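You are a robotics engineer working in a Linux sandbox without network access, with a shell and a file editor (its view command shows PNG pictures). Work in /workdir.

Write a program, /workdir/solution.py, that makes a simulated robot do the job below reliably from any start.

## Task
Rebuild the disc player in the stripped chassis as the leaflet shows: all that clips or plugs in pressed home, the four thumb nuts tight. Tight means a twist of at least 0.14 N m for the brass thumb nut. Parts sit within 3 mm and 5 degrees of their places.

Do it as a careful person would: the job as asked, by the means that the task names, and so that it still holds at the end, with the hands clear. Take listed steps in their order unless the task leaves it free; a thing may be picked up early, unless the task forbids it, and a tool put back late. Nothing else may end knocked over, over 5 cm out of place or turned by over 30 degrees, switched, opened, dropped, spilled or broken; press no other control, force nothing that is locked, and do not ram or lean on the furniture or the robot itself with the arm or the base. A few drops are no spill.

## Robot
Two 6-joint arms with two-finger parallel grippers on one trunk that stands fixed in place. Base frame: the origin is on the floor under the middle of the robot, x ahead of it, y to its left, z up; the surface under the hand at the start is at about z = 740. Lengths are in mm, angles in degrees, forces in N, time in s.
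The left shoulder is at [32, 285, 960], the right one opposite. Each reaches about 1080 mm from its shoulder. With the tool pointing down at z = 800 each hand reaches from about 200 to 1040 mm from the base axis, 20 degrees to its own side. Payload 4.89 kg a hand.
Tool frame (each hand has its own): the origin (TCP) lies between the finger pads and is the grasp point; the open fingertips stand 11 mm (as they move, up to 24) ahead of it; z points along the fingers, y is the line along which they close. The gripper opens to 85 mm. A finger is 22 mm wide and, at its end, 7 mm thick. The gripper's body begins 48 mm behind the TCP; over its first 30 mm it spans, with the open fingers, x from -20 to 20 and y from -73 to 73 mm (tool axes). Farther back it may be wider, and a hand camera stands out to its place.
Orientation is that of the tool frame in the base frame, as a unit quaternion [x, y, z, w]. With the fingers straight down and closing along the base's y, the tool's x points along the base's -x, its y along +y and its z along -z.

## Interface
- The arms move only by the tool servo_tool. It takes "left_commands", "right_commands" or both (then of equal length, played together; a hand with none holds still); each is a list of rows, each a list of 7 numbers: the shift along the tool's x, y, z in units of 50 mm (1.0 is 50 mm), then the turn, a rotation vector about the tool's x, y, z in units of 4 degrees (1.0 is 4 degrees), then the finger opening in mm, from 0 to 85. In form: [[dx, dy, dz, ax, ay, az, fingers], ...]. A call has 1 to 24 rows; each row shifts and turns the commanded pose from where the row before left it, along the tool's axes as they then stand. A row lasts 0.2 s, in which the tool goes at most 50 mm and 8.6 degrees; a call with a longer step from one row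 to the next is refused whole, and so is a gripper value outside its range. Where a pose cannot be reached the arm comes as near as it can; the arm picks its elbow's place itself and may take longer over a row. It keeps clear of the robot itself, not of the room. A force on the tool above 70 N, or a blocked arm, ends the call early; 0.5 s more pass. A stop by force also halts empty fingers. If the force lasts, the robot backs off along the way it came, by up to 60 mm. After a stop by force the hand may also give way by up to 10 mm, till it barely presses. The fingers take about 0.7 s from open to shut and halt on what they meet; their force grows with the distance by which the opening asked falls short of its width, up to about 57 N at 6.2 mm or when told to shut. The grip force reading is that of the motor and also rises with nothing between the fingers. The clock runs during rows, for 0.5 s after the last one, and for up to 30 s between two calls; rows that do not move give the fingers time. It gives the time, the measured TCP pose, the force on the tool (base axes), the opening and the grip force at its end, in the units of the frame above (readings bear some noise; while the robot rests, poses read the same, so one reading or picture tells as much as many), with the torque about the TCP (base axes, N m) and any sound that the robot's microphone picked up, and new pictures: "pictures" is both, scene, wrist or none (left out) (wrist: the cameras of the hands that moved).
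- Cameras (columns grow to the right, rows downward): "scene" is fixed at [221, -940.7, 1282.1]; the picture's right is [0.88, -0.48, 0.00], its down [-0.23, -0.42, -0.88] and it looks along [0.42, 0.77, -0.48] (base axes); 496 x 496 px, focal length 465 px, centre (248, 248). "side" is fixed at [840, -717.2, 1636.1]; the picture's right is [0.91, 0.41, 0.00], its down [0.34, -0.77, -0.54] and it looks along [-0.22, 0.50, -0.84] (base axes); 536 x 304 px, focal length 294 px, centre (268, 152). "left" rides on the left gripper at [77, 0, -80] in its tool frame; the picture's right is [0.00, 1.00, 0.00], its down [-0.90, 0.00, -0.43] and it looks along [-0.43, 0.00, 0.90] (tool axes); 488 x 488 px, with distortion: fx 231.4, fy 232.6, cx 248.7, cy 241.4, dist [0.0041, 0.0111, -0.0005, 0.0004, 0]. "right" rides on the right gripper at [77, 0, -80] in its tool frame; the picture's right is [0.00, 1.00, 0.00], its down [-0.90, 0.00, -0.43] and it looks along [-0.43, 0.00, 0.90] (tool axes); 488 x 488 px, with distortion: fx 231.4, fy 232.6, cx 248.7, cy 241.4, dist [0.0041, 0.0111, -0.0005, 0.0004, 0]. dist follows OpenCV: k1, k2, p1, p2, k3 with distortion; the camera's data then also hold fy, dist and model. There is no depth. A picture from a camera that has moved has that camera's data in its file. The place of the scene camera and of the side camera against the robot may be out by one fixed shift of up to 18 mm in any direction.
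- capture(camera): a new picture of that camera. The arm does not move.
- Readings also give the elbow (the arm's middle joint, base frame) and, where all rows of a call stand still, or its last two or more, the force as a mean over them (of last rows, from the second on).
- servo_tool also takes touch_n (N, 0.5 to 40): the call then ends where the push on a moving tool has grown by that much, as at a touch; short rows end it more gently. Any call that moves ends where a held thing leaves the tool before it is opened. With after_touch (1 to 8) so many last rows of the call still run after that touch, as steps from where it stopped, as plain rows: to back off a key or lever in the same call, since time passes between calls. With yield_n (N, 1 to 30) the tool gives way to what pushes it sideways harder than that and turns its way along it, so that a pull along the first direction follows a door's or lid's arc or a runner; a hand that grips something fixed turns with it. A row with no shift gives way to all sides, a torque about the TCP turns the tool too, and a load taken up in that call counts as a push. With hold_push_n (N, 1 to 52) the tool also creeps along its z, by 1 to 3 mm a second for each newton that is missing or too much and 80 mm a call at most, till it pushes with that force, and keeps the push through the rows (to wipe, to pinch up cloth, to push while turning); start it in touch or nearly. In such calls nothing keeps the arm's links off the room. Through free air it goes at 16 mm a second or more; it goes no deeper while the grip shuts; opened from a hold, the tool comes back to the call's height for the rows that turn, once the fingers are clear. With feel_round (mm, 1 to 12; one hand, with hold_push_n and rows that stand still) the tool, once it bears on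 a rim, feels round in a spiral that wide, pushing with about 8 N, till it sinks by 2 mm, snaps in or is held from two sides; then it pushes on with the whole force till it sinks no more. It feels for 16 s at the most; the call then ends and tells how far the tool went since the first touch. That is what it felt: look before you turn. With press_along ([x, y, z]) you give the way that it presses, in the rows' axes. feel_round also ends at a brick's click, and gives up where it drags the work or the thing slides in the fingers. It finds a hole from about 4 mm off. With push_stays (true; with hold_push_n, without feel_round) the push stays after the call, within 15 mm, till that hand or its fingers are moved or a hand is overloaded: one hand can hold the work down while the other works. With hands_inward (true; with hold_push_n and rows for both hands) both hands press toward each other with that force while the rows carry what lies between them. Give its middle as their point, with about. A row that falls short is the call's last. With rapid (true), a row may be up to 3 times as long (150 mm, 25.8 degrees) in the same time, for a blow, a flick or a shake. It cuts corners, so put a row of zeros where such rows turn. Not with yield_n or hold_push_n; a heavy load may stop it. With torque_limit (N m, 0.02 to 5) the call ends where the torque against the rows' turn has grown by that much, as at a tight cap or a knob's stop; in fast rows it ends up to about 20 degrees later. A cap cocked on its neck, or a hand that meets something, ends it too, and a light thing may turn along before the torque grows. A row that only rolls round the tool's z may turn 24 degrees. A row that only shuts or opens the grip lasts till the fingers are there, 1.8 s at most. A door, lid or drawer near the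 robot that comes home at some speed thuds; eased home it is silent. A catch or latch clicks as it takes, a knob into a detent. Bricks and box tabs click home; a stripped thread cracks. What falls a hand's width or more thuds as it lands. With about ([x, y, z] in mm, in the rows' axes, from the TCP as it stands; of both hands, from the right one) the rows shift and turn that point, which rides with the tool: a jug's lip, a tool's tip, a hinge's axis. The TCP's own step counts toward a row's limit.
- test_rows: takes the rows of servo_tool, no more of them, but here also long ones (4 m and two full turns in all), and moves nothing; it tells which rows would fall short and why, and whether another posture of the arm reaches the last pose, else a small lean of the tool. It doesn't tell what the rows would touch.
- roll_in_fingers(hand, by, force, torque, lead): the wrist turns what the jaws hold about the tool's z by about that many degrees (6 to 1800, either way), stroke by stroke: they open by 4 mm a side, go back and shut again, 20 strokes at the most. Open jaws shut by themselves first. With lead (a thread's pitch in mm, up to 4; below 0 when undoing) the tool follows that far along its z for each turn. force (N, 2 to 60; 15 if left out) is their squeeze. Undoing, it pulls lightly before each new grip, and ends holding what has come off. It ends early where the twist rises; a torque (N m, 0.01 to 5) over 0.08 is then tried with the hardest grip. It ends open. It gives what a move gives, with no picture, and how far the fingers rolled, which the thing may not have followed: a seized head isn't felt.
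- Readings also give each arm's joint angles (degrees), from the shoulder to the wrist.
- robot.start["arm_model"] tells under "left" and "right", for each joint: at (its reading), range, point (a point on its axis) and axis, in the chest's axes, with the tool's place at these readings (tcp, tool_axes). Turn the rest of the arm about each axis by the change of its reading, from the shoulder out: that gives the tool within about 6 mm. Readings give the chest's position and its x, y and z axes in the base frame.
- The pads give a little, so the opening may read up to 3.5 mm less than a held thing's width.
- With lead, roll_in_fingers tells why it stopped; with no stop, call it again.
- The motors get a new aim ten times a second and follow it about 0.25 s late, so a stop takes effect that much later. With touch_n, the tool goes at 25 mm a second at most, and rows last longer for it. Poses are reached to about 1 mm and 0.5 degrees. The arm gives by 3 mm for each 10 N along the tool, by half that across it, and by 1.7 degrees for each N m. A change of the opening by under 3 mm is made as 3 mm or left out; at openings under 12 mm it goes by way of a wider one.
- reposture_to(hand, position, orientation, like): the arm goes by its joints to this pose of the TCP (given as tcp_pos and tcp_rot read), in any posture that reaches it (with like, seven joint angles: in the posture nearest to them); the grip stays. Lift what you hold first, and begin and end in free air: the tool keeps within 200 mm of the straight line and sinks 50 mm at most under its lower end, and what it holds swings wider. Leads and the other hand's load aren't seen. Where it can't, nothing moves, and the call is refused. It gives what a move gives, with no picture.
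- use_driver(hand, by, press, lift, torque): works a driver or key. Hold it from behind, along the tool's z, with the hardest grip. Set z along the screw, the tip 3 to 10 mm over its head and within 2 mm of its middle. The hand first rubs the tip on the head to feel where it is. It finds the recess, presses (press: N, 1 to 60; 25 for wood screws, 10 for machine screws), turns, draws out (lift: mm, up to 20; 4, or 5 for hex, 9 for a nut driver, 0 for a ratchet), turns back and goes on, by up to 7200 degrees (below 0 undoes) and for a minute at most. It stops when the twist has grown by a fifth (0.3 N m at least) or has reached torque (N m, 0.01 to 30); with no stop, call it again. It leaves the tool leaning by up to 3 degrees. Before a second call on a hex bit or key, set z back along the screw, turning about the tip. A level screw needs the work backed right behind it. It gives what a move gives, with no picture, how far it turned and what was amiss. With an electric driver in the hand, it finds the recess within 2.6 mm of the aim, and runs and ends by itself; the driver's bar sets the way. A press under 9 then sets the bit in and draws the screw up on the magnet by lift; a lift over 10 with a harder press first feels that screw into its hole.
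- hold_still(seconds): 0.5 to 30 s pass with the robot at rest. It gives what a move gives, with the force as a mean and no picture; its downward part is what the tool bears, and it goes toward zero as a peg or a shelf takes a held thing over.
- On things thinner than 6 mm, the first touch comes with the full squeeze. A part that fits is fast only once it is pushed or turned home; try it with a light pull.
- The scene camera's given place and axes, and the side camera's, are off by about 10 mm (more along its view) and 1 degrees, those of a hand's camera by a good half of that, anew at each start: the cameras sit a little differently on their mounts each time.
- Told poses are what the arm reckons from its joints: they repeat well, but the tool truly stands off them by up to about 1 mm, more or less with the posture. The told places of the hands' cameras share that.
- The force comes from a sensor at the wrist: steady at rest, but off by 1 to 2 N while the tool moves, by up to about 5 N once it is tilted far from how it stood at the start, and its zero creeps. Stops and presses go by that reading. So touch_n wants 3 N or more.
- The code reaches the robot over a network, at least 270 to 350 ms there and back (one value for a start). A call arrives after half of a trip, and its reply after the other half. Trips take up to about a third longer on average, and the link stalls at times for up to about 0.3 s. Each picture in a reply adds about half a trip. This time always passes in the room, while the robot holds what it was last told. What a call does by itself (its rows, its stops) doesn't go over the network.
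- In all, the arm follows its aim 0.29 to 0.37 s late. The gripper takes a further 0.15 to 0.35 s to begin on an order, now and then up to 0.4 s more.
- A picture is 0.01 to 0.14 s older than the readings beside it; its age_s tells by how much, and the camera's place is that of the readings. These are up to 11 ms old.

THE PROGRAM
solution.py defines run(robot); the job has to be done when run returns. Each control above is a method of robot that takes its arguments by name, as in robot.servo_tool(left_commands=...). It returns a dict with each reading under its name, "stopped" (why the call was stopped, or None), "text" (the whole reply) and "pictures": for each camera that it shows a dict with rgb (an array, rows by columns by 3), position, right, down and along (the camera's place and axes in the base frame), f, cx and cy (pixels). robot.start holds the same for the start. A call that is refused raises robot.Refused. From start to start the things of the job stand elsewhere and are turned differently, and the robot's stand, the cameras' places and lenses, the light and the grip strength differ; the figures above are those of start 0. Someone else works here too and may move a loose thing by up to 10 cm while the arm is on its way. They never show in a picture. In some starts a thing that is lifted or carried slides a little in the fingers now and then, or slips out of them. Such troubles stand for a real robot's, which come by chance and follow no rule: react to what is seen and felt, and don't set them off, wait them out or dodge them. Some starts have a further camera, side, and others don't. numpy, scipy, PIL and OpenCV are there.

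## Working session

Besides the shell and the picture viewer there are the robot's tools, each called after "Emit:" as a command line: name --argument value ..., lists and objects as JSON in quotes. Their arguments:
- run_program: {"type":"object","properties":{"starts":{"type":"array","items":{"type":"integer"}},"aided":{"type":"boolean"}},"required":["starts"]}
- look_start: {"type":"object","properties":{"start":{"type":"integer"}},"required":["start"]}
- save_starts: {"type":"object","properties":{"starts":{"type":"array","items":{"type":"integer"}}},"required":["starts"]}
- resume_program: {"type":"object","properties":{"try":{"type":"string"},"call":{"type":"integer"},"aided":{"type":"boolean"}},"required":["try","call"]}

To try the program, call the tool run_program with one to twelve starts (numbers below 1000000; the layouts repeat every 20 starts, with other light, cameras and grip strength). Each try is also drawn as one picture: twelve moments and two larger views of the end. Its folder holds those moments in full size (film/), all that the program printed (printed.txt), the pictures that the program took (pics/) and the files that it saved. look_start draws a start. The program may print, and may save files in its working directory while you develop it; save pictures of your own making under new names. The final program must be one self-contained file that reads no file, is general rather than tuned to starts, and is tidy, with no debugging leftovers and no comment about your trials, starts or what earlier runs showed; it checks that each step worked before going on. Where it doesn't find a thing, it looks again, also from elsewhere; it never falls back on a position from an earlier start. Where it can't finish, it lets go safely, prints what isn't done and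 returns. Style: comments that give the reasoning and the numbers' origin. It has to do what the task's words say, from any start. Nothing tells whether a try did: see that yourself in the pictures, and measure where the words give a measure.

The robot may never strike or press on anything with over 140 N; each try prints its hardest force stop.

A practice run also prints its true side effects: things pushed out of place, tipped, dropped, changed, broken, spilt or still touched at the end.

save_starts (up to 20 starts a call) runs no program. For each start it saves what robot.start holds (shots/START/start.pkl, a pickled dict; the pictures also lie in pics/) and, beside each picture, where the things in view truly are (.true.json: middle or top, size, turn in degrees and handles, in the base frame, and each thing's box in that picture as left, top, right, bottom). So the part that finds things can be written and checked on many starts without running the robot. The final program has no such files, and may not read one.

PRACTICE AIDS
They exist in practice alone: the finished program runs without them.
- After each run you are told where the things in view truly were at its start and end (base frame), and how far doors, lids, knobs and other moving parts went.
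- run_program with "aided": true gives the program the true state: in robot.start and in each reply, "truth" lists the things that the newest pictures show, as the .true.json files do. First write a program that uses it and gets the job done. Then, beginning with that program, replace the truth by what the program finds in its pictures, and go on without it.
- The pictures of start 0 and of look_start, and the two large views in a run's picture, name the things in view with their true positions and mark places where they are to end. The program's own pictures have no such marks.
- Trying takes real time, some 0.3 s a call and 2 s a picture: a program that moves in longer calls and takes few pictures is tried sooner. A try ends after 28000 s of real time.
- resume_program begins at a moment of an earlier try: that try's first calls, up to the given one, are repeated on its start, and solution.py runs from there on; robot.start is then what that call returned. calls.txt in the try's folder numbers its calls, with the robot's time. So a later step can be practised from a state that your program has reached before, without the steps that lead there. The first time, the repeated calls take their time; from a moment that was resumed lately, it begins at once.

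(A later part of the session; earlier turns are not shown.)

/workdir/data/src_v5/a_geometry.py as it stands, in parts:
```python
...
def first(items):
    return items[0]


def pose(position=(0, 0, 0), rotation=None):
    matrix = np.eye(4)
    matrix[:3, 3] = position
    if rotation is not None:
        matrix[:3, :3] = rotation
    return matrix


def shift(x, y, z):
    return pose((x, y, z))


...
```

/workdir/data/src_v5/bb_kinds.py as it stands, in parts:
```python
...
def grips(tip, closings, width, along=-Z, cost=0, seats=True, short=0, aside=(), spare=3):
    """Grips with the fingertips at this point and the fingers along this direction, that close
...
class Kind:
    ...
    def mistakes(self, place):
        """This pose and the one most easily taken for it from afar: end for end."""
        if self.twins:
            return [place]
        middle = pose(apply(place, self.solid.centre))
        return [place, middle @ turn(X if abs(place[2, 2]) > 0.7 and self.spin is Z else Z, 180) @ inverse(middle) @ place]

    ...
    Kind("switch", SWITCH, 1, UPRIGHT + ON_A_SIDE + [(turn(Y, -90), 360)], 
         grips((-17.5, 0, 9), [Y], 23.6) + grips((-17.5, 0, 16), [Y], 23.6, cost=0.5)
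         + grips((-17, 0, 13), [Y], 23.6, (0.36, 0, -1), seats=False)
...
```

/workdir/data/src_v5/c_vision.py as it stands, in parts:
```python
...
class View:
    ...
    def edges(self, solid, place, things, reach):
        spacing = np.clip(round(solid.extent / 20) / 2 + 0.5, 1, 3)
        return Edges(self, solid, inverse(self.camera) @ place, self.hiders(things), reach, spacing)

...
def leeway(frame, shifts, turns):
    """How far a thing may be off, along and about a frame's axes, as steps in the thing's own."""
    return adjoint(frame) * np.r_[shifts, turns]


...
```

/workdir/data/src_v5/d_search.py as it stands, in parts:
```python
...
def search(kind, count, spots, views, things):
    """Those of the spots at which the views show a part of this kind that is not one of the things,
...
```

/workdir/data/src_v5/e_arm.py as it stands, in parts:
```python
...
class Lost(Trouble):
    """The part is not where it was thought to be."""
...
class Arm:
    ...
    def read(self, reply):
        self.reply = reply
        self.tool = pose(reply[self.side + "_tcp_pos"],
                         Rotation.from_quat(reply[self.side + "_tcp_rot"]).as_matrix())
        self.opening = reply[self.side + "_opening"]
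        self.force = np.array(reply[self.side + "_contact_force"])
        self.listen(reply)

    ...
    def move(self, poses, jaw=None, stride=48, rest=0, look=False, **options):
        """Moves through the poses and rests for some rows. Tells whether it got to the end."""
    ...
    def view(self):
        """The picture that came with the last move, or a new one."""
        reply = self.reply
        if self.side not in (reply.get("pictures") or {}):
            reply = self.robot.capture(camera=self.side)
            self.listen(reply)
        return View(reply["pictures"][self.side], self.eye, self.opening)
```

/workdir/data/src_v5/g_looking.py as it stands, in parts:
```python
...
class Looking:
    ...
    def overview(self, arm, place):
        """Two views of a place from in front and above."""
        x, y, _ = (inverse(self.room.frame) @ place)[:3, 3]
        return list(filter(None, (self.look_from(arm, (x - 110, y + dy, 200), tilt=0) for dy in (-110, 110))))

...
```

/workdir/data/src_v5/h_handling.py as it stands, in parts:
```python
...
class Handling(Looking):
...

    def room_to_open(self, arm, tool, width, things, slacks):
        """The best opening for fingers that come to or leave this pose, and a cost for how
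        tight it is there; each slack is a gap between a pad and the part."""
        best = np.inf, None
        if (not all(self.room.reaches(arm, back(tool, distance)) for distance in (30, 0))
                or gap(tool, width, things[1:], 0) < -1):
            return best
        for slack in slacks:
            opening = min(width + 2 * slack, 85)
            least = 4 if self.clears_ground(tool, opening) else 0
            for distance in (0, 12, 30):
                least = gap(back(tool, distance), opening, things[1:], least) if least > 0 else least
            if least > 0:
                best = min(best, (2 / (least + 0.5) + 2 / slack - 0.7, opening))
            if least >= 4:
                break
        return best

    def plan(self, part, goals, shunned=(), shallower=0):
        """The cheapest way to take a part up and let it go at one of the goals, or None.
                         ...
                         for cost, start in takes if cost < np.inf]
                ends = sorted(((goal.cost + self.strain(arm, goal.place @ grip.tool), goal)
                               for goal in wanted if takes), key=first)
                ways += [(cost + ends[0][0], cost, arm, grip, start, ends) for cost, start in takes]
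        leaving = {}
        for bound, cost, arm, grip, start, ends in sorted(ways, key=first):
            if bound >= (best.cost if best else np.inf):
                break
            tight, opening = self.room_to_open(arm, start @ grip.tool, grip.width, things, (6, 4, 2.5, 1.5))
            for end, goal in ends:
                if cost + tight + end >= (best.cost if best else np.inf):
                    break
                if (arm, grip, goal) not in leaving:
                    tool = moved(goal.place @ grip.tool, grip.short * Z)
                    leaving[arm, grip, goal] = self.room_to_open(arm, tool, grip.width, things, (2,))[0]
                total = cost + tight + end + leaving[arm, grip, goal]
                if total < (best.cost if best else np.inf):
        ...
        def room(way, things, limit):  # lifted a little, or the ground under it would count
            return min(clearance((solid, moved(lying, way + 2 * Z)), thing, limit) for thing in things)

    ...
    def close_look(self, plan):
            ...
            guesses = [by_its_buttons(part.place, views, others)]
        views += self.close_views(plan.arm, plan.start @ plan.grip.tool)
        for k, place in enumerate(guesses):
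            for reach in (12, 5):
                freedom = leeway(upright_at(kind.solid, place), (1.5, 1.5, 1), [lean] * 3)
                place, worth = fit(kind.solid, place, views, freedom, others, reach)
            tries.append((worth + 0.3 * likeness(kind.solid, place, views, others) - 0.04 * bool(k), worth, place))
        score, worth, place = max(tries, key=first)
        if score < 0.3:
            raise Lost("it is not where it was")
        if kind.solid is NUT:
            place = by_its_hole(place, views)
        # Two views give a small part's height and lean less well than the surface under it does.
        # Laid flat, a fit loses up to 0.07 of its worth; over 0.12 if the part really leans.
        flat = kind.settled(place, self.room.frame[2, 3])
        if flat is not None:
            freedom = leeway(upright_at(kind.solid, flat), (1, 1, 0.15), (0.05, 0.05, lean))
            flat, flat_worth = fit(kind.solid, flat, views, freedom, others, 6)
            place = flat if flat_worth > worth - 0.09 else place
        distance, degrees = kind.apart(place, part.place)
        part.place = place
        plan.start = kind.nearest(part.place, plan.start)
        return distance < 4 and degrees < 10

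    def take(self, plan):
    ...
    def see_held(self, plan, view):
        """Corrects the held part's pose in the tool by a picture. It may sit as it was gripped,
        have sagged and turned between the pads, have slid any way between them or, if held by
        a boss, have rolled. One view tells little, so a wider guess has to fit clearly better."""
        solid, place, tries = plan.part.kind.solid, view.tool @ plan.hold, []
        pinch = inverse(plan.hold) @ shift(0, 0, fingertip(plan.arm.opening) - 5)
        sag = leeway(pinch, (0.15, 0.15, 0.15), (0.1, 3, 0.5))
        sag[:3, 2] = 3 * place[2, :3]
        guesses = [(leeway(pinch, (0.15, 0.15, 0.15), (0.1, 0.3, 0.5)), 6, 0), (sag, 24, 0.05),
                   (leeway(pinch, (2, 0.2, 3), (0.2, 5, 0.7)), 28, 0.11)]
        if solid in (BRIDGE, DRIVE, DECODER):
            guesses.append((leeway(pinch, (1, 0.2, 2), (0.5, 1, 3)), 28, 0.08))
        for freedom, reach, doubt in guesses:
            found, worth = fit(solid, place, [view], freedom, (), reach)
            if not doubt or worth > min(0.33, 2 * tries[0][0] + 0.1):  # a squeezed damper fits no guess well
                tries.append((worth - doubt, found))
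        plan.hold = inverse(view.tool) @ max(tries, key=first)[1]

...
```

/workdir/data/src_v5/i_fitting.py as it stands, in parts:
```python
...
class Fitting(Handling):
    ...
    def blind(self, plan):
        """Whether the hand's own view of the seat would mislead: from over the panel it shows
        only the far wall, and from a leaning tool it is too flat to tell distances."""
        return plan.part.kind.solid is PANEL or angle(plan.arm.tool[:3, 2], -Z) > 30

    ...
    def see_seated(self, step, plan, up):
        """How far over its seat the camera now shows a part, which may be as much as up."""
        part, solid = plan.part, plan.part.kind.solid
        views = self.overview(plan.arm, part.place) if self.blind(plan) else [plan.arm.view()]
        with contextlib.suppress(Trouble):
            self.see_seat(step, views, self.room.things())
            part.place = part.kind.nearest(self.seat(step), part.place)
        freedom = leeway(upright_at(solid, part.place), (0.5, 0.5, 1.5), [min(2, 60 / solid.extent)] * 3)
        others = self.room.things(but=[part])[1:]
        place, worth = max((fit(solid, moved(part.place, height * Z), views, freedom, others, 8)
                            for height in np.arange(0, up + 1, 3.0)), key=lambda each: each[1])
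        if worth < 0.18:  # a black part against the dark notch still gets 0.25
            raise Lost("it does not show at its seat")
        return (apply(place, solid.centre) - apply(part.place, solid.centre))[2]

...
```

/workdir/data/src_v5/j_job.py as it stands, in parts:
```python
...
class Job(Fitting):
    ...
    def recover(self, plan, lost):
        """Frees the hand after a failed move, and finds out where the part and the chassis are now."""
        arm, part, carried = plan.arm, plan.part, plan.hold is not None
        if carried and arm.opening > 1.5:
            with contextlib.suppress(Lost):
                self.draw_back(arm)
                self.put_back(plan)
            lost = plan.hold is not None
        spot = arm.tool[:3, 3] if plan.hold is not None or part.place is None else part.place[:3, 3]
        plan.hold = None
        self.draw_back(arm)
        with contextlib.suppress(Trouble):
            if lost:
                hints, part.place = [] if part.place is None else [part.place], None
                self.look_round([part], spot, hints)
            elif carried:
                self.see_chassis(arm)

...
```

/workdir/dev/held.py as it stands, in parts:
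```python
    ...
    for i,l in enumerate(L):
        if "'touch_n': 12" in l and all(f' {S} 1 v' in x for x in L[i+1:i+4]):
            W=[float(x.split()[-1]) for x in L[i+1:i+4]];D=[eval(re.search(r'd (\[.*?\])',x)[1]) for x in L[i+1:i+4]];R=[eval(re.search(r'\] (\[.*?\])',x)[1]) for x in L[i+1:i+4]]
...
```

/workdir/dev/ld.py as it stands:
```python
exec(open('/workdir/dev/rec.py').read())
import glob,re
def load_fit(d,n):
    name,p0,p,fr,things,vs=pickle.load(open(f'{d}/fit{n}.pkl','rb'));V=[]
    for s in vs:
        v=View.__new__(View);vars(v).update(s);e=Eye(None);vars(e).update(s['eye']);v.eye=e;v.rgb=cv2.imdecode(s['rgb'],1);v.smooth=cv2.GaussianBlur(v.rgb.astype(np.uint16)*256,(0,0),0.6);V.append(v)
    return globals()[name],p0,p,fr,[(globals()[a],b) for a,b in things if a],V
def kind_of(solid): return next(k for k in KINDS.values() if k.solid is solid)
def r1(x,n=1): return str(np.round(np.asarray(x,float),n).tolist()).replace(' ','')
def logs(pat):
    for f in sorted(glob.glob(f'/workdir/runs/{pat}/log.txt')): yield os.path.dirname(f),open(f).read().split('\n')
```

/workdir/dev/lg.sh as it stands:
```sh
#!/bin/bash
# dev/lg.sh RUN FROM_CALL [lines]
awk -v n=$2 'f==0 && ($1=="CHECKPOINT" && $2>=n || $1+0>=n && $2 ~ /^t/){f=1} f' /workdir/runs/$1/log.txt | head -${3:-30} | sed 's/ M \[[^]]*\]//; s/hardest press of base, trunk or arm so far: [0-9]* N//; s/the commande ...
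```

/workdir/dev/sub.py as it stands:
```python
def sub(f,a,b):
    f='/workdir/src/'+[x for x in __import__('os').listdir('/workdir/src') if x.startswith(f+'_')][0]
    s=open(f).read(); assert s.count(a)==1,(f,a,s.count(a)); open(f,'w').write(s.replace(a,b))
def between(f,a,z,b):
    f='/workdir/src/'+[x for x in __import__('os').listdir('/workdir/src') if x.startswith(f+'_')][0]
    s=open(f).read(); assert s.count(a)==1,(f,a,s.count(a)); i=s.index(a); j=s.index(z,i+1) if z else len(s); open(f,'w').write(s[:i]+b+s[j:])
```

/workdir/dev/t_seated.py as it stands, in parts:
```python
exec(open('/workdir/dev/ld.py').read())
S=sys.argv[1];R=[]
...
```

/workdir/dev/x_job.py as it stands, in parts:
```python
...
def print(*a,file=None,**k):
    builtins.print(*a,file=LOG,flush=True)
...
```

```bash
cd /workdir && cat > dev/t_held2.py <<'EOF'
exec(open('/workdir/dev/ld.py').read())
tot=0
for d,L in logs(sys.argv[1]):
    for i,l in enumerate(L):
        if "'touch_n': 12" in l and ' 1 v' in L[i+1]:
            S=L[i+1].split()[1];k=1
            while f' {S} 1 v' in L[i+k+1]: k+=1
            W=[float(x.split()[-1]) for x in L[i+1:i+k+1]];doubt=[0,.05,.11,.08][:k];tot+=1
            ok=[(w-db,j) for j,(w,db) in enumerate(zip(W,doubt)) if not db or w>min(.33,2*W[0]+.1)]
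            j=max(ok)[1]
            if j==0: continue
            n=int(re.search(r'#(\d+)',L[i+1])[1]);N=[]
            for m in (0,j):
                solid,p0,p,fr,things,V=load_fit(d,n+m);N.append(len(V[0].edges(solid,p,(),4)))
            nx=next((x for x in L[i+4:i+40] if 'sunk' in x or x.startswith('PLAN')),'')
            print(d[-12:].replace('_start','/'),n,S[:5],j,W[0],W[j],N,L[i+1+j].split(' d ')[1].split(' w')[0],nx.split('sunk')[-1].split(']')[0][:26])
print(tot)
EOF
python3 dev/t_held2.py '03[346]*'
```

```text
/033/60 47 TUNER 1 0.38 0.43 [145, 141] [-0.04,0.08,-0.32] [1.3,-0.2,0.2]  True [-0.6,0.7,1.8
/033/60 98 DAMPE 2 0.3 0.44 [73, 62] [2.18,-0.01,-1.57] [0.0,1.1,0.0] PLAN damper 2.4 left open 
/033/60 110 DAMPE 2 0.03 0.37 [57, 55] [2.34,-0.02,1.58] [0.0,0.9,0.0]  True [1.7,-0.1,-0.9
/033/60 196 DISPL 1 0.17 0.53 [187, 191] [0.04,-0.01,-1.88] [0.1,2.7,-0.0]  True [-1.1,0.5,10.9
/033/60 208 PANEL 1 0.52 0.61 [131, 138] [0.01,0.03,-3.1] [0.1,0.0,0.4]  True [0.1,-0.4,-0.4
/033/61 79 DAMPE 1 0.04 0.19 [58, 57] [-0.05,-0.01,1.75] [0.0,1.6,0.0]  True [-1.5,-0.4,-0.4
/033/61 128 NUT 1 0.46 0.56 [110, 108] [-0.04,-0.01,1.06] [-0.6,1.0,0.0]  True [-0.2,-0.2,5.3
/033/61 179 NUT 1 0.43 0.49 [108, 109] [-0.07,0.08,0.68] [1.0,1.8,-0.0]  True [-0.0,0.4,5.2
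/033/62 62 TUNER 1 0.39 0.45 [142, 142] [-0.02,0.08,-0.09] [0.8,-0.1,0.1]  False [2.7,0.7,6.9
/033/62 150 NUT 1 0.54 0.73 [87, 87] [-0.09,-0.02,1.17] [-0.9,1.5,0.0]  True [-0.2,0.1,4.7
/033/62 176 NUT 1 0.56 0.65 [86, 86] [-0.07,-0.11,0.49] [-1.4,2.4,-0.0]  True [-0.5,-0.0,5.1
/033/63 51 TUNER 2 0.45 0.59 [131, 134] [-0.12,0.9,-1.82] [-0.7,-0.4,0.4]  True [0.0,0.1,-1.0
/033/63 102 DAMPE 1 0.11 0.38 [44, 44] [-0.14,-0.01,1.8] [0.0,0.9,0.0] PLAN damper 2.8 left open 
/033/63 108 DAMPE 1 0.51 0.69 [54, 54] [-0.04,-0.01,-0.42] [0.0,2.7,-0.0] PLAN damper 1.0 left open 
/033/64 56 TUNER 2 0.5 0.63 [134, 141] [0.03,0.9,-2.2] [-1.3,0.1,-0.1]  True [-0.3,-0.5,-1.4
/033/64 98 DAMPE 2 0.3 0.44 [72, 62] [1.55,0.04,-0.45] [0.0,1.0,-0.0] PLAN damper 6.8 left open 
/033/64 122 DAMPE 1 0.3 0.36 [57, 57] [-0.02,-0.01,0.48] [-0.0,1.5,0.0] PLAN damper 6.8 left open 
/033/64 152 DAMPE 2 0.3 0.41 [57, 58] [1.76,-0.04,-1.56] [0.0,1.2,0.0] PLAN damper 6.8 left open 
/033/65 33 FUSE 1 0.19 0.41 [110, 109] [0.05,-0.08,1.92] [0.0,-0.6,-0.2]  False [-8.7,-0.2,5.5
/033/65 80 TUNER 1 0.43 0.5 [123, 123] [0.16,-0.13,0.97] [0.0,-0.6,0.3]  True [0.7,-0.1,4.6
/033/65 171 NUT 1 0.39 0.44 [108, 110] [-0.11,-0.06,0.3] [-1.3,2.3,-0.0]  True [-0.6,-0.4,4.3
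/033/66 64 TUNER 2 0.23 0.41 [217, 217] [1.02,0.03,-1.7] [-0.0,2.8,0.2] PLAN tuner 3.5 right open 
/033/66 72 TUNER 1 0.45 0.54 [175, 175] [0.03,0.22,0.45] [3.5,0.0,-0.0]  True [-0.8,1.1,1.3
/033/66 80 TUNER 1 0.34 0.46 [126, 126] [0.09,-0.06,1.53] [-0.0,-0.3,0.1]  True [0.4,0.3,4.9
/033/66 120 DAMPE 1 0.44 0.51 [57, 55] [0.01,0.04,-1.49] [-0.9,1.5,-0.0] PLAN damper 0.9 left open 
/033/66 126 DAMPE 2 0.31 0.48 [63, 62] [1.43,-0.78,-1.17] [0.4,0.8,0.0]  True [0.8,-1.0,-2.5
/033/66 141 DAMPE 1 0.44 0.54 [56, 55] [-0.08,-0.06,1.5] [-1.5,2.6,0.0] PLAN damper 1.0 left open 
/033/66 147 DAMPE 1 0.34 0.39 [62, 62] [-0.02,-0.02,0.7] [-0.0,0.8,-0.0]  True [-0.5,-0.1,-0.3
/033/66 195 NUT 1 0.56 0.63 [86, 86] [-0.05,-0.13,0.23] [-1.2,2.0,-0.0]  True [0.2,-0.1,4.3
/033/67 62 TUNER 1 0.36 0.42 [146, 146] [0.0,-0.07,0.8] [-1.2,0.1,-0.1]  True [-0.2,-0.5,1.1
/033/67 104 DAMPE 2 0.14 0.41 [57, 57] [2.2,-1.27,-1.55] [-0.3,-0.6,-0.0]  True [0.5,-0.2,-2.2
/033/67 161 NUT 1 0.49 0.59 [84, 85] [-0.1,-0.08,0.7] [-1.4,2.3,0.0]  True [-0.2,-0.1,5.0
/033/67 173 NUT 1 0.35 0.48 [120, 121] [-0.22,0.11,1.22] [2.0,3.4,0.0]  True [0.0,-0.2,4.5
/033/67 218 PANEL 1 0.47 0.59 [113, 112] [0.08,0.7,0.39] [3.2,0.0,0.0]  False [-0.1,-0.7,20.4
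/033/67 222 PANEL 1 0.47 0.59 [111, 116] [-0.08,0.61,0.82] [3.0,0.1,0.1]  True [-0.9,-0.2,1.7
/033/72 150 NUT 1 0.58 0.66 [86, 86] [-0.11,-0.09,-0.25] [-1.4,2.6,-0.0]  True [-0.3,-0.4,4.2
/033/73 26 SWITC 1 0.38 0.45 [252, 250] [-0.02,-0.03,0.81] [-0.0,-2.5,0.1]  True [-0.2,0.7,0.2
/033/73 146 NUT 1 0.53 0.61 [87, 85] [-0.08,-0.09,0.66] [-1.3,2.2,-0.0]  True [-0.1,0.3,5.2
/033/73 159 NUT 1 0.43 0.52 [87, 87] [-0.04,-0.02,1.02] [0.4,0.7,-0.0]  True [-0.0,0.1,4.8
/033/73 180 DISPL 2 0.18 0.48 [266, 274] [2.47,-0.17,0.56] [0.2,-2.1,-0.4]  True [-0.3,-0.0,6.0
/033/73 196 PANEL 1 0.33 0.59 [108, 114] [0.05,-0.08,-4.73] [-0.4,0.0,0.2]  False [-4.5,0.9,2.2
/033/78 23 SWITC 1 0.4 0.48 [252, 251] [0.06,0.16,0.34] [-0.0,-2.1,-0.1]  True [-0.2,-0.4,1.0
/033/78 46 TUNER 1 0.52 0.58 [170, 171] [-0.01,0.16,0.11] [1.9,-0.0,0.0]  True [-1.9,-1.6,0.4
/033/78 99 DAMPE 1 0.42 0.5 [55, 55] [-0.13,0.0,0.41] [0.0,4.8,0.0] PLAN damper 1.0 left open 
/033/78 140 NUT 1 0.44 0.5 [121, 121] [-0.05,-0.02,0.9] [-0.7,1.3,0.0]  True [0.2,-0.0,4.6
/033/78 158 NUT 1 0.47 0.54 [120, 120] [-0.09,-0.05,0.31] [-1.3,2.3,-0.0]  True [-0.4,0.2,4.7
/033/78 171 NUT 1 0.24 0.43 [104, 104] [-0.24,-0.01,-0.41] [0.1,5.6,-0.1] PLAN thumb nut 1.0 right o
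/034/68 70 TUNER 1 0.41 0.48 [129, 129] [-0.02,0.08,-1.33] [0.1,0.1,-0.1]  True [0.2,0.0,-1.1
/034/68 78 TUNER 1 0.25 0.36 [126, 126] [0.23,-0.03,1.47] [0.0,-0.7,-0.0]  True [0.1,0.2,5.2
/034/68 156 NUT 1 0.34 0.45 [114, 105] [0.01,0.07,-1.09] [0.5,-0.9,-0.0]  True [0.2,0.0,3.9
/034/68 179 NUT 1 0.02 0.42 [87, 87] [-0.0,-0.03,3.25] [-0.3,0.4,-0.0]  True [-0.3,-0.4,4.4
/034/68 192 NUT 1 0.28 0.34 [106, 105] [-0.33,-0.01,-1.69] [-0.1,8.4,0.1] PLAN thumb nut 1.0 right o
/034/69 87 DAMPE 2 0.25 0.36 [57, 57] [1.36,-0.81,-3.07] [0.1,0.1,-0.0]  True [1.2,-0.4,-2.4
/034/69 96 DAMPE 2 0.13 0.44 [70, 56] [3.16,-0.01,-0.92] [-0.0,0.7,0.0] PLAN damper 2.9 left open 
/034/69 102 DAMPE 1 0.28 0.39 [56, 56] [-0.01,0.12,-0.28] [3.6,-0.0,0.0] PLAN damper 1.0 left open 
/034/69 169 NUT 1 0.37 0.44 [120, 120] [-0.01,0.02,0.96] [0.3,0.6,0.0]  True [-0.1,-0.1,4.7
/034/69 190 DISPL 1 0.36 0.53 [190, 190] [0.01,0.01,-0.82] [-0.1,3.9,0.0]  True [-1.3,0.7,5.2
/034/71 15 MAINS 1 0.39 0.51 [466, 467] [-0.1,-0.05,1.37] [0.2,0.1,0.3]  True [0.1,0.4,1.3
/034/71 26 SWITC 1 0.57 0.62 [250, 250] [0.02,0.12,0.57] [0.0,-1.2,0.1]  True [0.5,-0.2,-0.0
/034/71 49 TUNER 1 0.36 0.48 [124, 123] [-0.08,0.01,1.36] [0.0,0.3,-0.0]  True [-3.3,-0.6,2.7
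/034/71 83 DAMPE 2 0.26 0.49 [69, 59] [2.0,0.03,-0.44] [0.0,0.6,-0.1] PLAN damper 3.0 left open 
/034/71 109 DAMPE 2 0.54 0.77 [54, 54] [-2.43,-0.0,0.62] [0.0,3.2,-0.0] PLAN damper 1.0 left open 
/034/71 115 DAMPE 2 0.3 0.42 [63, 62] [1.78,-0.06,-1.62] [0.0,1.0,-0.0]  True [1.5,0.0,-1.7
/034/71 137 NUT 1 0.17 0.69 [87, 87] [-0.06,-0.04,1.95] [-0.9,1.5,0.0]  True [-0.3,0.2,4.8
/034/71 163 NUT 1 0.52 0.61 [86, 86] [-0.08,-0.08,0.68] [-1.1,1.9,-0.0]  True [-0.2,0.2,5.1
/034/74 31 SWITC 1 0.4 0.45 [250, 250] [-0.06,0.05,0.62] [0.0,-1.9,-0.0]  True [0.5,0.1,-0.1
/034/74 57 TUNER 1 0.47 0.53 [174, 178] [-0.04,0.15,-0.0] [2.7,0.1,-0.1]  True [-1.8,0.6,1.3
/034/74 119 DRIVE 1 0.27 0.43 [384, 389] [-0.09,0.02,-2.42] [-0.0,-0.0,-2.3]  True [0.2,0.5,-0.5
/034/74 130 NUT 1 0.6 0.65 [87, 87] [0.01,-0.06,0.84] [-0.4,0.7,0.0]  True [0.3,0.2,4.1
/034/74 189 DISPL 2 0.21 0.62 [187, 190] [6.18,0.02,-3.57] [0.3,5.6,-0.2]  True [-0.6,0.1,2.7
/034/75 47 TUNER 2 0.17 0.34 [217, 217] [1.61,0.06,-1.65] [0.0,3.2,-0.6] PLAN tuner 3.3 right open 
/034/75 55 TUNER 1 0.41 0.46 [144, 174] [-0.05,0.19,-0.12] [2.5,-0.2,0.2]  True [-0.3,0.8,0.1
/034/75 169 NUT 1 0.33 0.39 [119, 120] [-0.08,0.06,0.91] [1.0,1.8,0.0]  True [-0.7,-0.2,5.1
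/034/76 40 FUSE 2 0.43 0.54 [106, 105] [0.56,-0.25,-0.01] [0.0,-0.3,-0.5]  True [-0.6,-0.4,4.5
/034/76 54 TUNER 1 0.45 0.51 [134, 134] [0.04,-0.01,-1.44] [0.2,0.1,0.1]  True [-1.4,5.1,-1.3
/034/76 66 TUNER 1 0.27 0.38 [212, 212] [0.1,0.05,-1.33] [0.0,-1.9,-0.4] PLAN tuner 3.1 right open 
/034/76 77 TUNER 1 0.16 0.34 [174, 173] [0.01,0.05,-1.13] [0.3,0.3,-0.3]  True [-0.4,0.5,-1.3
/034/76 94 TUNER 2 0.33 0.44 [176, 176] [1.78,-0.12,-1.74] [0.0,-0.2,-0.0] PLAN tuner 2.7 right open 
/034/76 115 TUNER 1 0.39 0.44 [122, 123] [0.09,-0.11,-0.82] [-0.0,-0.4,-0.1]  True [1.0,0.1,5.2
/034/77 29 SWITC 1 0.47 0.52 [250, 251] [-0.01,0.01,-0.68] [-0.0,-1.3,-0.0]  True [0.3,-0.1,0.5
/034/77 94 DAMPE 2 0.22 0.37 [63, 63] [1.76,-1.01,-1.7] [0.5,0.8,0.0]  True [2.2,-1.3,-2.4
/034/77 103 DAMPE 2 0.32 0.47 [62, 62] [1.63,-0.02,-1.15] [0.0,0.7,0.0] PLAN damper 2.5 left open 
/034/77 115 DAMPE 2 0.22 0.38 [62, 63] [2.07,0.01,-1.45] [-0.0,1.2,-0.0]  True [1.4,0.2,-1.7
/034/77 150 NUT 1 0.49 0.55 [87, 87] [0.0,-0.03,0.78] [-0.2,0.4,-0.0]  True [-0.3,-0.2,5.0
/034/77 163 NUT 1 0.45 0.53 [121, 121] [-0.12,-0.01,0.62] [-1.5,2.5,0.0]  True [-0.4,-0.4,4.8
/034/77 215 PANEL 1 0.55 0.64 [164, 185] [0.04,-0.6,0.15] [-3.3,-0.0,0.0]  True [-1.1,0.3,4.3
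/034/79 47 TUNER 1 0.39 0.47 [141, 142] [0.01,0.12,0.62] [2.0,-0.1,0.1]  True [-0.0,-0.0,1.4
/034/79 55 TUNER 1 0.45 0.54 [123, 123] [-0.01,-0.13,1.1] [-0.0,-0.0,0.1]  True [-0.1,-0.1,4.3
/034/79 120 NUT 1 0.49 0.55 [107, 108] [-0.05,-0.1,0.96] [-0.9,1.5,-0.0]  True [0.2,0.2,4.9
/034/79 159 NUT 1 0.44 0.49 [108, 108] [-0.05,0.08,0.78] [0.9,1.6,0.0]  True [-0.1,-0.1,4.6
/034/79 198 PANEL 1 0.45 0.62 [124, 123] [-0.1,-0.54,-0.94] [-3.0,-0.0,0.2]  True [-2.2,0.4,-0.6
/034/84 10 DECOD 1 0.26 0.4 [537, 546] [-0.17,-0.23,0.07] [-1.9,3.2,-2.0]  True [0.1,-0.2,1.7
/034/84 66 TUNER 2 0.4 0.51 [124, 125] [-0.08,-0.32,0.95] [-0.1,-0.3,0.5]  True [0.8,-0.1,4.4
/034/84 91 DAMPE 1 0.01 0.23 [57, 58] [-0.01,-0.01,-3.56] [0.0,0.3,0.0]  False [0.4,-0.7,3.7
/034/84 95 DAMPE 1 0.03 0.3 [77, 83] [-0.03,0.01,-3.83] [0.0,0.7,0.0]  False [-2.7,0.8,3.9
/034/84 99 DAMPE 1 0.03 0.31 [79, 85] [-0.03,-0.01,-3.88] [0.0,1.4,0.0]  False [-3.2,0.8,3.5
/034/84 103 DAMPE 1 0.05 0.41 [79, 85] [0.0,0.01,-3.81] [0.0,0.6,0.0] PLAN damper 1.0 left open 
/034/84 119 DAMPE 1 0.44 0.53 [54, 55] [-0.1,-0.0,0.24] [-0.0,3.6,-0.0] PLAN damper 0.9 left open 
/034/84 137 DAMPE 2 0.2 0.51 [64, 60] [1.65,-0.03,-2.28] [-0.0,0.5,0.0] PLAN damper 2.5 left open 
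/034/84 143 DAMPE 1 0.33 0.42 [56, 56] [-0.05,0.08,-2.26] [1.2,0.7,0.0] PLAN damper 1.0 left open 
/034/84 248 PANEL 1 0.39 0.55 [116, 118] [-0.12,-1.36,-2.26] [-5.7,0.1,0.2]  False [-1.0,1.4,18.2
/034/84 252 PANEL 1 0.5 0.55 [120, 118] [-0.04,-0.62,0.61] [-2.0,0.1,-0.1]  True [-12.8,6.4,-1.8
/034/85 17 MAINS 1 0.3 0.48 [486, 486] [-0.03,-0.3,2.04] [0.5,0.0,-0.1]  True [-0.5,-0.1,1.8
/034/85 35 FUSE 1 0.16 0.37 [106, 106] [0.02,-0.03,1.64] [-0.0,-0.2,0.1]  True [-0.5,-0.2,5.5
/034/85 49 TUNER 1 0.39 0.44 [143, 143] [0.03,-0.01,-0.38] [-0.6,-0.1,0.1]  True [-0.2,0.2,0.4
/034/85 240 TUNER 1 0.35 0.42 [111, 111] [0.15,0.03,1.06] [0.0,-0.5,-0.1]  True [-0.1,0.1,0.1
/034/87 112 DAMPE 1 0.06 0.29 [56, 56] [-0.03,0.02,-2.54] [0.9,1.5,-0.0]  True [0.9,-0.3,-1.4
/034/87 143 NUT 1 0.55 0.62 [119, 119] [-0.02,-0.08,0.8] [-0.9,1.6,0.0]  True [-0.1,0.2,4.5
/034/87 156 NUT 1 0.57 0.63 [85, 85] [-0.03,-0.09,0.74] [-0.7,1.2,-0.0]  True [0.4,-0.0,4.7
/034/87 169 NUT 1 0.51 0.67 [84, 84] [-0.11,-0.1,0.94] [-1.7,3.0,-0.0]  True [-0.5,-0.7,5.4
/034/87 181 NUT 1 0.32 0.43 [120, 121] [-0.18,0.11,0.93] [1.8,3.1,-0.0]  True [0.2,-0.3,4.6
/034/87 227 PANEL 2 0.46 0.68 [205, 131] [0.13,-0.46,-3.79] [-2.2,-0.6,-0.1]  True [-0.3,0.0,4.7
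/034/87 247 PANEL 1 0.38 0.46 [203, 198] [-0.22,0.67,1.6] [3.0,-0.0,0.3]  True [0.2,-0.4,2.8
/034/98 32 SWITC 1 0.45 0.5 [250, 250] [0.11,0.14,0.69] [-0.0,-2.6,-0.0]  True [0.5,-0.2,0.1
/034/98 97 DAMPE 2 0.22 0.38 [57, 57] [2.06,-1.18,-2.76] [1.3,2.2,-0.0]  True [2.4,-1.2,-2.6
/034/98 105 DAMPE 1 0.44 0.62 [54, 55] [-0.1,0.0,0.13] [-0.0,3.5,0.0] PLAN damper 1.0 left open 
/034/98 111 DAMPE 2 0.27 0.4 [58, 58] [2.09,-0.01,-2.28] [0.0,0.9,-0.0]  True [1.9,-0.4,-2.3
/034/98 163 NUT 1 0.49 0.59 [87, 87] [-0.09,-0.07,0.85] [-1.2,2.1,0.0]  True [-0.3,-0.1,4.8
/034/98 176 NUT 1 0.33 0.44 [105, 73] [-0.15,0.02,-0.27] [0.0,4.3,0.0] PLAN thumb nut 1.0 right o
/034/98 184 NUT 1 0.42 0.49 [87, 87] [-0.06,0.04,0.89] [0.8,1.5,0.0]  True [0.0,-0.3,5.0
/034/98 223 PANEL 1 0.46 0.58 [121, 121] [0.05,0.51,0.61] [2.6,-0.0,0.1] PLAN front panel 1.3 right
036/102 52 TUNER 2 0.41 0.61 [118, 118] [-0.1,0.31,-1.32] [-2.3,0.0,-0.1]  True [-0.7,-0.6,-1.3
036/102 76 DAMPE 2 0.23 0.35 [57, 57] [1.31,-0.0,-0.83] [-0.0,1.3,0.0]  True [0.4,-0.2,-0.0
036/102 197 DISPL 1 0.41 0.46 [188, 188] [0.03,0.0,-0.82] [-0.0,1.8,0.0]  True [-0.1,-0.1,9.4
036/103 52 TUNER 1 0.44 0.5 [127, 131] [-0.11,-0.11,-2.24] [-1.1,-0.1,0.1]  True [-0.2,0.1,-1.7
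036/103 115 DAMPE 1 0.24 0.37 [42, 42] [-0.06,-0.0,-0.88] [-0.0,0.4,-0.0] PLAN damper 2.8 left open 
036/103 121 DAMPE 1 0.52 0.7 [54, 55] [-0.05,-0.0,0.12] [0.0,3.3,0.0] PLAN damper 1.0 left open 
036/104 26 SWITC 1 0.3 0.38 [326, 326] [0.13,0.14,4.09] [0.8,-1.7,-0.1] PLAN switch 3.5 left open 
036/104 60 FUSE 1 0.13 0.35 [108, 108] [0.04,-0.0,2.1] [-0.0,-0.5,0.1]  True [-0.9,-0.2,5.6
036/104 119 DAMPE 1 0.36 0.48 [55, 55] [-0.15,0.0,-0.02] [0.0,5.4,0.0] PLAN damper 0.9 left open 
036/104 142 DAMPE 1 0.3 0.37 [57, 56] [0.0,0.02,-1.37] [1.3,0.8,-0.0] PLAN damper 1.0 left open 
036/104 175 NUT 1 0.68 0.75 [86, 86] [-0.07,-0.09,-0.14] [-1.1,1.9,-0.0]  True [0.1,-0.2,3.9
036/104 201 NUT 1 0.55 0.64 [87, 87] [-0.18,-0.1,0.34] [-1.7,3.0,0.0]  True [-0.5,-0.5,4.9
036/105 18 MAINS 1 0.25 0.49 [468, 484] [-0.08,0.48,-3.28] [-1.3,0.1,-0.4]  True [-0.0,-0.1,1.4
036/105 45 FUSE 2 0.37 0.48 [109, 110] [1.68,-0.15,-1.13] [0.0,-0.9,-0.1]  True [-0.0,0.2,3.9
036/105 84 TUNER 2 0.26 0.47 [176, 176] [2.46,0.04,-3.11] [0.0,2.6,0.2] PLAN tuner 2.7 right open 
036/105 92 TUNER 2 0.41 0.6 [124, 117] [-0.06,0.88,-2.8] [1.5,-0.4,0.4]  True [-0.4,-0.2,1.5
036/105 100 TUNER 1 0.41 0.46 [127, 127] [0.1,-0.01,0.87] [0.0,-0.3,0.1]  True [-0.4,-0.3,4.3
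036/105 179 NUT 1 0.49 0.6 [87, 87] [-0.01,-0.04,1.14] [-0.4,0.7,0.0]  True [0.2,0.2,4.6
036/105 205 NUT 1 0.49 0.57 [85, 84] [-0.07,-0.11,0.69] [-1.1,1.9,-0.0]  True [0.2,0.2,4.8
036/105 232 BRIDG 3 0.26 0.34 [283, 283] [0.38,-0.06,-0.32] [-1.1,2.1,0.3]  True [0.2,0.2,1.9
036/106 16 MAINS 2 0.3 0.55 [467, 447] [-0.02,-1.27,1.59] [0.4,0.1,-0.0]  True [-0.0,-0.1,1.7
036/106 104 DAMPE 1 0.41 0.66 [50, 50] [-0.08,-0.0,-0.04] [-0.0,4.8,-0.0] PLAN damper 0.9 left open 
036/106 110 DAMPE 2 0.29 0.44 [53, 53] [1.43,-0.82,-1.41] [0.5,0.9,-0.0]  True [0.7,-0.6,-1.2
036/106 133 DAMPE 2 0.21 0.37 [57, 57] [1.67,0.04,-0.89] [-0.0,1.5,-0.0]  True [1.0,-0.0,-1.4
036/107 26 SWITC 1 0.38 0.44 [250, 252] [-0.04,0.07,-1.47] [0.0,1.8,-0.1]  True [-0.5,0.1,0.5
036/107 43 FUSE 1 0.39 0.48 [112, 112] [0.09,-0.04,1.17] [-0.0,-0.8,0.2]  True [-0.2,0.1,4.6
036/107 157 NUT 1 0.48 0.59 [87, 87] [-0.07,-0.02,1.04] [-0.6,1.1,0.0]  True [0.1,-0.2,4.7
036/107 170 NUT 1 0.54 0.66 [86, 85] [-0.15,-0.11,0.53] [-1.5,2.6,-0.0]  True [-0.6,-0.5,4.9
036/108 6 DECOD 3 0.29 0.4 [506, 505] [1.15,0.28,1.23] [-0.1,0.0,-0.1]  True [0.6,-0.0,1.1
036/108 65 TUNER 2 0.41 0.61 [118, 118] [-0.07,-0.77,-2.19] [-2.0,-0.0,-0.0]  True [-0.1,-0.1,-0.9
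036/108 73 TUNER 1 0.4 0.45 [124, 124] [0.16,-0.07,0.78] [-0.0,-0.4,-0.0]  True [-0.1,0.1,4.7
036/108 89 DAMPE 2 0.21 0.34 [57, 57] [1.5,-0.0,-1.01] [-0.0,0.8,0.0]  True [1.5,0.3,-1.8
036/108 111 DAMPE 1 0.3 0.36 [56, 56] [-0.02,0.03,0.62] [0.7,1.2,-0.0]  True [0.0,-0.1,0.2
036/108 162 NUT 1 0.52 0.65 [87, 87] [-0.03,-0.1,1.01] [-0.8,1.5,-0.0]  True [0.2,-0.3,5.1
036/108 175 NUT 1 0.42 0.49 [121, 120] [-0.05,-0.07,0.73] [-0.9,1.6,-0.0]  True [-0.2,-0.3,5.1
036/108 188 NUT 1 0.38 0.56 [104, 74] [-0.14,-0.02,0.07] [-0.1,3.5,0.1] PLAN thumb nut 1.0 right o
036/108 218 DISPL 2 0.38 0.56 [265, 144] [3.39,-0.1,0.56] [0.2,-10.4,-0.3]  True [-0.7,-0.2,9.2
036/109 6 DECOD 1 0.27 0.4 [467, 488] [-0.1,0.12,-0.24] [-1.0,4.0,2.0]  True [0.2,-0.0,1.0
036/109 16 MAINS 1 0.4 0.45 [446, 434] [-0.09,-0.22,1.48] [-0.8,0.0,-0.2]  True [0.6,0.2,0.6
036/109 50 TUNER 1 0.4 0.49 [126, 126] [-0.13,-0.12,1.36] [0.0,0.5,-0.2]  True [-2.5,-0.6,0.4
036/109 107 DAMPE 2 0.39 0.56 [53, 53] [-1.82,0.01,0.09] [0.1,5.2,-0.0] PLAN damper 1.0 left open 
036/109 166 NUT 1 0.47 0.52 [87, 87] [-0.11,-0.05,0.47] [-1.3,2.3,0.0]  True [-1.0,-1.3,5.0
036/109 206 DISPL 1 0.09 0.51 [186, 189] [0.12,-0.02,-2.23] [0.0,3.9,-0.0]  True [0.2,0.2,8.3
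036/110 115 DAMPE 1 0.23 0.6 [20, 20] [-0.03,-0.0,1.31] [-0.0,0.2,0.0] PLAN damper 2.8 left open 
036/110 121 DAMPE 1 0.46 0.6 [50, 50] [-0.16,-0.0,0.72] [-0.0,5.1,0.0] PLAN damper 1.0 left open 
036/110 127 DAMPE 1 0.29 0.34 [53, 53] [-0.01,0.0,0.68] [-0.0,1.1,0.0]  True [0.8,0.2,-1.2
036/110 140 DRIVE 1 0.26 0.45 [464, 474] [0.1,0.01,-4.01] [-0.1,-0.1,-2.9]  True [0.0,-0.1,-0.6
036/110 154 NUT 1 0.38 0.43 [120, 119] [0.02,-0.04,0.98] [-0.3,0.5,0.0]  True [-0.2,0.0,5.3
036/110 180 NUT 1 0.39 0.52 [119, 119] [-0.13,-0.04,1.3] [-1.7,2.9,-0.0]  True [-0.6,-0.1,5.4
036/111 92 DAMPE 2 0.34 0.49 [70, 60] [2.24,-0.02,-1.09] [-0.0,-0.1,0.0] PLAN damper 2.7 left open 
036/111 98 DAMPE 1 0.35 0.4 [57, 57] [-0.04,-0.1,0.54] [-2.2,1.3,0.0] PLAN damper 0.9 left open 
036/111 114 DAMPE 1 0.31 0.37 [57, 57] [-0.02,-0.0,-0.7] [-0.7,1.2,0.0] PLAN damper 2.6 left open 
036/111 120 DAMPE 1 0.46 0.55 [55, 55] [-0.15,-0.0,0.35] [0.0,5.7,-0.0] PLAN damper 1.0 left open 
036/111 197 NUT 1 0.16 0.48 [86, 87] [-0.03,-0.01,1.8] [0.2,0.4,0.0]  True [-0.6,-0.0,4.3
036/111 245 DISPL 2 0.44 0.56 [188, 186] [1.3,-0.04,-0.89] [0.1,1.1,-0.1]  True [-0.2,0.1,8.9
036/112 18 MAINS 1 0.32 0.43 [460, 433] [-0.1,-0.43,2.39] [-3.6,-0.0,-0.2]  True [0.0,-0.2,3.0
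036/112 54 TUNER 1 0.39 0.51 [141, 170] [0.04,0.16,-0.77] [2.4,-0.2,0.2]  True [0.2,0.5,1.2
036/112 164 NUT 1 0.29 0.6 [87, 84] [-0.13,-0.1,1.45] [-1.6,2.7,-0.0]  True [-1.0,-1.2,5.9
036/112 177 NUT 1 0.34 0.41 [108, 108] [-0.01,-0.01,0.99] [0.2,0.3,-0.0]  True [-0.4,-0.1,5.0
036/113 84 DAMPE 1 0.29 0.37 [57, 57] [-0.0,-0.01,0.89] [-0.0,0.4,0.0]  True [0.3,-0.5,-0.8
764
```

```bash
cd /workdir && cat > dev/t_last.py <<'EOF'
exec(open('/workdir/dev/ld.py').read())
R=[]
for d,L in logs(sys.argv[1]):
    for i,l in enumerate(L):
        if l.startswith('   seen') and 'fit#' in L[i-1]:
            j=i-1
            while 'fit#' in L[j-1] and 'CHASSIS' not in L[j-1]: j-=1
            b=max(range(j,i),key=lambda k:float(L[k].split()[-1]))
            n=int(re.search(r'#(\d+)',L[b])[1]);solid,p0,p,fr,things,V=load_fit(d,n)
            w=fit(solid,p,V[-1:],leeway(LEVEL,[0.3]*3,[0.1]*3),things,4)[1]
            R.append((w,f"{d[-12:]} {n} {L[b].split()[1]} {L[b].split()[-1]} {w:.2f} {l.split('belief')[-1]}"))
print(len(R))
for _,s in sorted(R)[:10]: print(s)
EOF
python3 dev/t_last.py '03[346]*'; cat dev/sub.py
```

```text
793
036_start113 13 MAINS 0.34 0.08  [-21.2,-21.8,1.3]
/034_start75 242 PANEL 0.23 0.15  [-187.6,-33.4,-2.0]
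/034_start74 223 PANEL 0.20 0.21  [-187.5,-38.0,-1.2]
/034_start74 233 PANEL 0.20 0.23  [-185.3,-17.9,1.1]
036_start103 118 DAMPER 0.33 0.24  [-0.5,0.4,-1.0]
/034_start75 236 PANEL 0.26 0.25  [-183.6,-0.2,2.0]
/034_start68 187 NUT 0.33 0.26  [-0.3,0.9,-0.9]
/034_start68 45 FUSE 0.34 0.28  [0.2,-0.1,-0.3]
036_start109 216 PANEL 0.36 0.28  [0.2,-0.2,0.3]
/033_start61 39 FUSE 0.35 0.28  [0.3,-0.3,0.4]
def sub(f,a,b):
    f='/workdir/src/'+[x for x in __import__('os').listdir('/workdir/src') if x.startswith(f+'_')][0]
    s=open(f).read(); assert s.count(a)==1,(f,a,s.count(a)); open(f,'w').write(s.replace(a,b))
def between(f,a,z,b):
    f='/workdir/src/'+[x for x in __import__('os').listdir('/workdir/src') if x.startswith(f+'_')][0]
    s=open(f).read(); assert s.count(a)==1,(f,a,s.count(a)); i=s.index(a); j=s.index(z,i+1) if z else len(s); open(f,'w').write(s[:i]+b+s[j:])
```

```bash
cd /workdir && cat > /tmp/e.py <<'EOF'
exec(open('/workdir/dev/sub.py').read())
sub('h','''        for freedom, reach, doubt in guesses:
            found, worth = fit(solid, place, [view], freedom, (), reach)
''','''        for freedom, reach, doubt in guesses:
            found, worth = fit(solid, place, [view], freedom, (), reach)
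            before, after = (len(view.edges(solid, each, (), 1)) + 1 for each in (place, found))
            worth *= min(after / before, 1) ** 0.5  # turning faint edges out of sight is no merit
''')
sub('h','''        if score < 0.3:
            raise Lost("it is not where it was")
''','''        # The last view must show it by itself: it may have been moved since the first.
        if score < 0.3 or fit(kind.solid, place, views[-1:], freedom / 10, others, 4)[1] < 0.17:
            raise Lost("it is not where it was")
''')
sub('h','''        return distance < 4 and degrees < 10
''','''        if distance > 1:
            _, plan.opening = self.room_to_open(plan.arm, plan.start @ plan.grip.tool, plan.grip.width,
                                                self.room.things(but=[part]))
        return distance < 4 and degrees < 10 and plan.opening is not None
''')
sub('h','def room_to_open(self, arm, tool, width, things, slacks):','def room_to_open(self, arm, tool, width, things, slacks=(6, 4, 2.5, 1.5)):')
sub('h','grip.width, things, (6, 4, 2.5, 1.5))','grip.width, things)')
sub('bb','''        """This pose and the one most easily taken for it from afar: end for end."""
''','''        """This pose and those most easily taken for it from afar: end for end, or for the fuse,
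        a cap's length along."""
        if self.solid is FUSE:
            return [place @ shift(0, along, 0) for along in (0, -6, 6)]
''')
sub('bb','grips((-17.5, 0, 9), [Y], 23.6) + grips((-17.5, 0, 16), [Y], 23.6, cost=0.5)','grips((-18.5, 0, 9), [Y], 23.6) + grips((-18.5, 0, 16), [Y], 23.6, cost=0.5)')
sub('j','''        if carried and arm.opening > 1.5:
''','''        if carried and lost:
            arm.move([], rest=4)  # fingers that have lost their hold need this long to shut
        if carried and arm.opening > 1.5:
''')
between('i','        views = self.overview(plan.arm, part.place) if self.blind(plan)','        with contextlib','''        edge_on = self.blind(plan) or solid is DISPLAY
        views = self.overview(plan.arm, part.place) if edge_on else [plan.arm.view()]
''')
sub('i','''        if worth < 0.18:  # a black''','''        for aside in (-6, 6) if solid in (DISPLAY, SWITCH) else ():  # thin enough to slip down beside
            freedom = leeway(pose(solid.centre), (0.7, 0.7, 0.3), (0.3, 4, 1))
            beside, worth_beside = fit(solid, part.place @ shift(aside, 0, 0), views, freedom, others)
            if worth_beside > worth + 0.03:
                part.place = beside
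                raise Lost("it stands beside its seat")
        if worth < 0.18:  # a black''')
EOF
python3 /tmp/e.py; export W=150; dev/lg.sh 036_start106 415 60 | grep -n "display\|DISPLAY\|seated\|sunk\|push" | head -30; grep -h "left the tool" runs/03[346]*/log.txt | sed 's/.* o \([0-9.]* [0-9.]*\).*/\1/' | tr '\n' ';'
```

```text
3:    fit#221 DISPLAY 1 v d [0.05,0.06,0.03] [0.1,-0.0,-0.1] w 0.50
4:    fit#222 DISPLAY 1 v d [0.05,-0.17,0.95] [-1.0,0.0,-0.1] w 0.50
5:    fit#223 DISPLAY 1 v d [0.05,-0.2,1.0] [-1.1,0.0,-0.1] w 0.50
10:     off seat sunk True [0.2,0.1,0.0] [-0.0,0.0,-0.1]
11:  420 t1759 r 4r j0 {'hold_push_n': 10} @ [-75.3,-115.0,62.4] F [-2.5,0.3,7.9] o 9.9 52.1 
14:    fit#226 DISPLAY 1 v d [-0.84,0.0,0.61] [-0.3,-1.1,-0.0] w 0.55
15:    fit#227 DISPLAY 1 v d [-0.76,-0.02,0.64] [0.4,-1.3,-0.0] w 0.56
16:    fit#228 DISPLAY 1 v d [-0.7,0.07,0.32] [0.2,-1.6,-0.0] w 0.55
17:   seated 3.6 truth-belief [-0.8,0.2,0.4]
21:  426 t1773 r 4r j0 {'hold_push_n': 10} @ [-70.5,-115.6,75.1] F [-1.2,-2.3,10.7] o 0.0 41.1 
22:  427 t1774 r 4r j0 {'hold_push_n': 20} @ [-70.4,-115.6,74.9] F [-1.1,-0.9,19.8] o 0.0 41.4 
25:    fit#230 DISPLAY 1 v d [-0.45,0.1,-0.46] [-0.0,-0.5,0.2] w 0.38
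26:    fit#231 DISPLAY 1 v d [-0.71,-0.17,-1.47] [-1.0,-0.9,0.8] w 0.35
27:    fit#232 DISPLAY 1 v d [-0.86,0.17,-2.84] [-0.0,-0.4,0.2] w 0.39
28:   seated 3.2 truth-belief [-0.9,0.3,0.4]
32:  433 t1787 r 4r j0 {'hold_push_n': 10} @ [-70.6,-116.0,75.1] F [-1.5,0.2,8.7] o 0.0 42.2 
33:  434 t1788 r 4r j0 {'hold_push_n': 20} @ [-70.2,-115.7,74.9] F [-1.0,-0.6,19.7] o 0.0 41.9 
36:    fit#234 DISPLAY 1 v d [-0.46,0.23,-0.64] [0.1,-0.9,0.3] w 0.38
37:    fit#235 DISPLAY 1 v d [-0.61,-0.16,-1.91] [-0.7,-1.0,0.9] w 0.34
38:    fit#236 DISPLAY 1 v d [-0.8,0.26,-2.95] [0.2,-0.7,0.2] w 0.39
39:   seated 3.0 truth-belief [-0.9,0.1,0.6]
43:  440 t1801 r 4r j0 {'hold_push_n': 10} @ [-70.8,-114.6,74.9] F [-1.2,-1.5,10.3] o 0.0 41.8 
44:  441 t1803 r 4r j0 {'hold_push_n': 20} @ [-70.6,-114.6,74.7] F [-1.4,-0.2,19.4] o 0.0 41.8 
47:    fit#238 DISPLAY 1 v d [-0.58,0.34,-0.82] [0.1,-0.9,0.1] w 0.41
48:    fit#239 DISPLAY 1 v d [-0.67,-0.04,-1.38] [-0.8,-1.1,0.9] w 0.34
49:    fit#240 DISPLAY 1 v d [-0.96,0.43,-2.87] [0.2,-0.7,0.2] w 0.39
50:   seated -0.8 truth-belief [-1.0,0.3,0.6]
0.0 40.5;0.0 33.2;0.0 37.7;0.0 29.6;0.0 40.2;0.0 41.8;0.0 41.8;0.0 38.3;0.0 40.3;30.4 1.8;0.0 43.6;0.0 44.4;0.0 38.0;0.0 35.2;0.0 41.8;0.0 45.2;20.8 0.1;0.0 43.4;0.0 38.8;0.0 39.1;0.0 33.8;46.0 2.0;
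```

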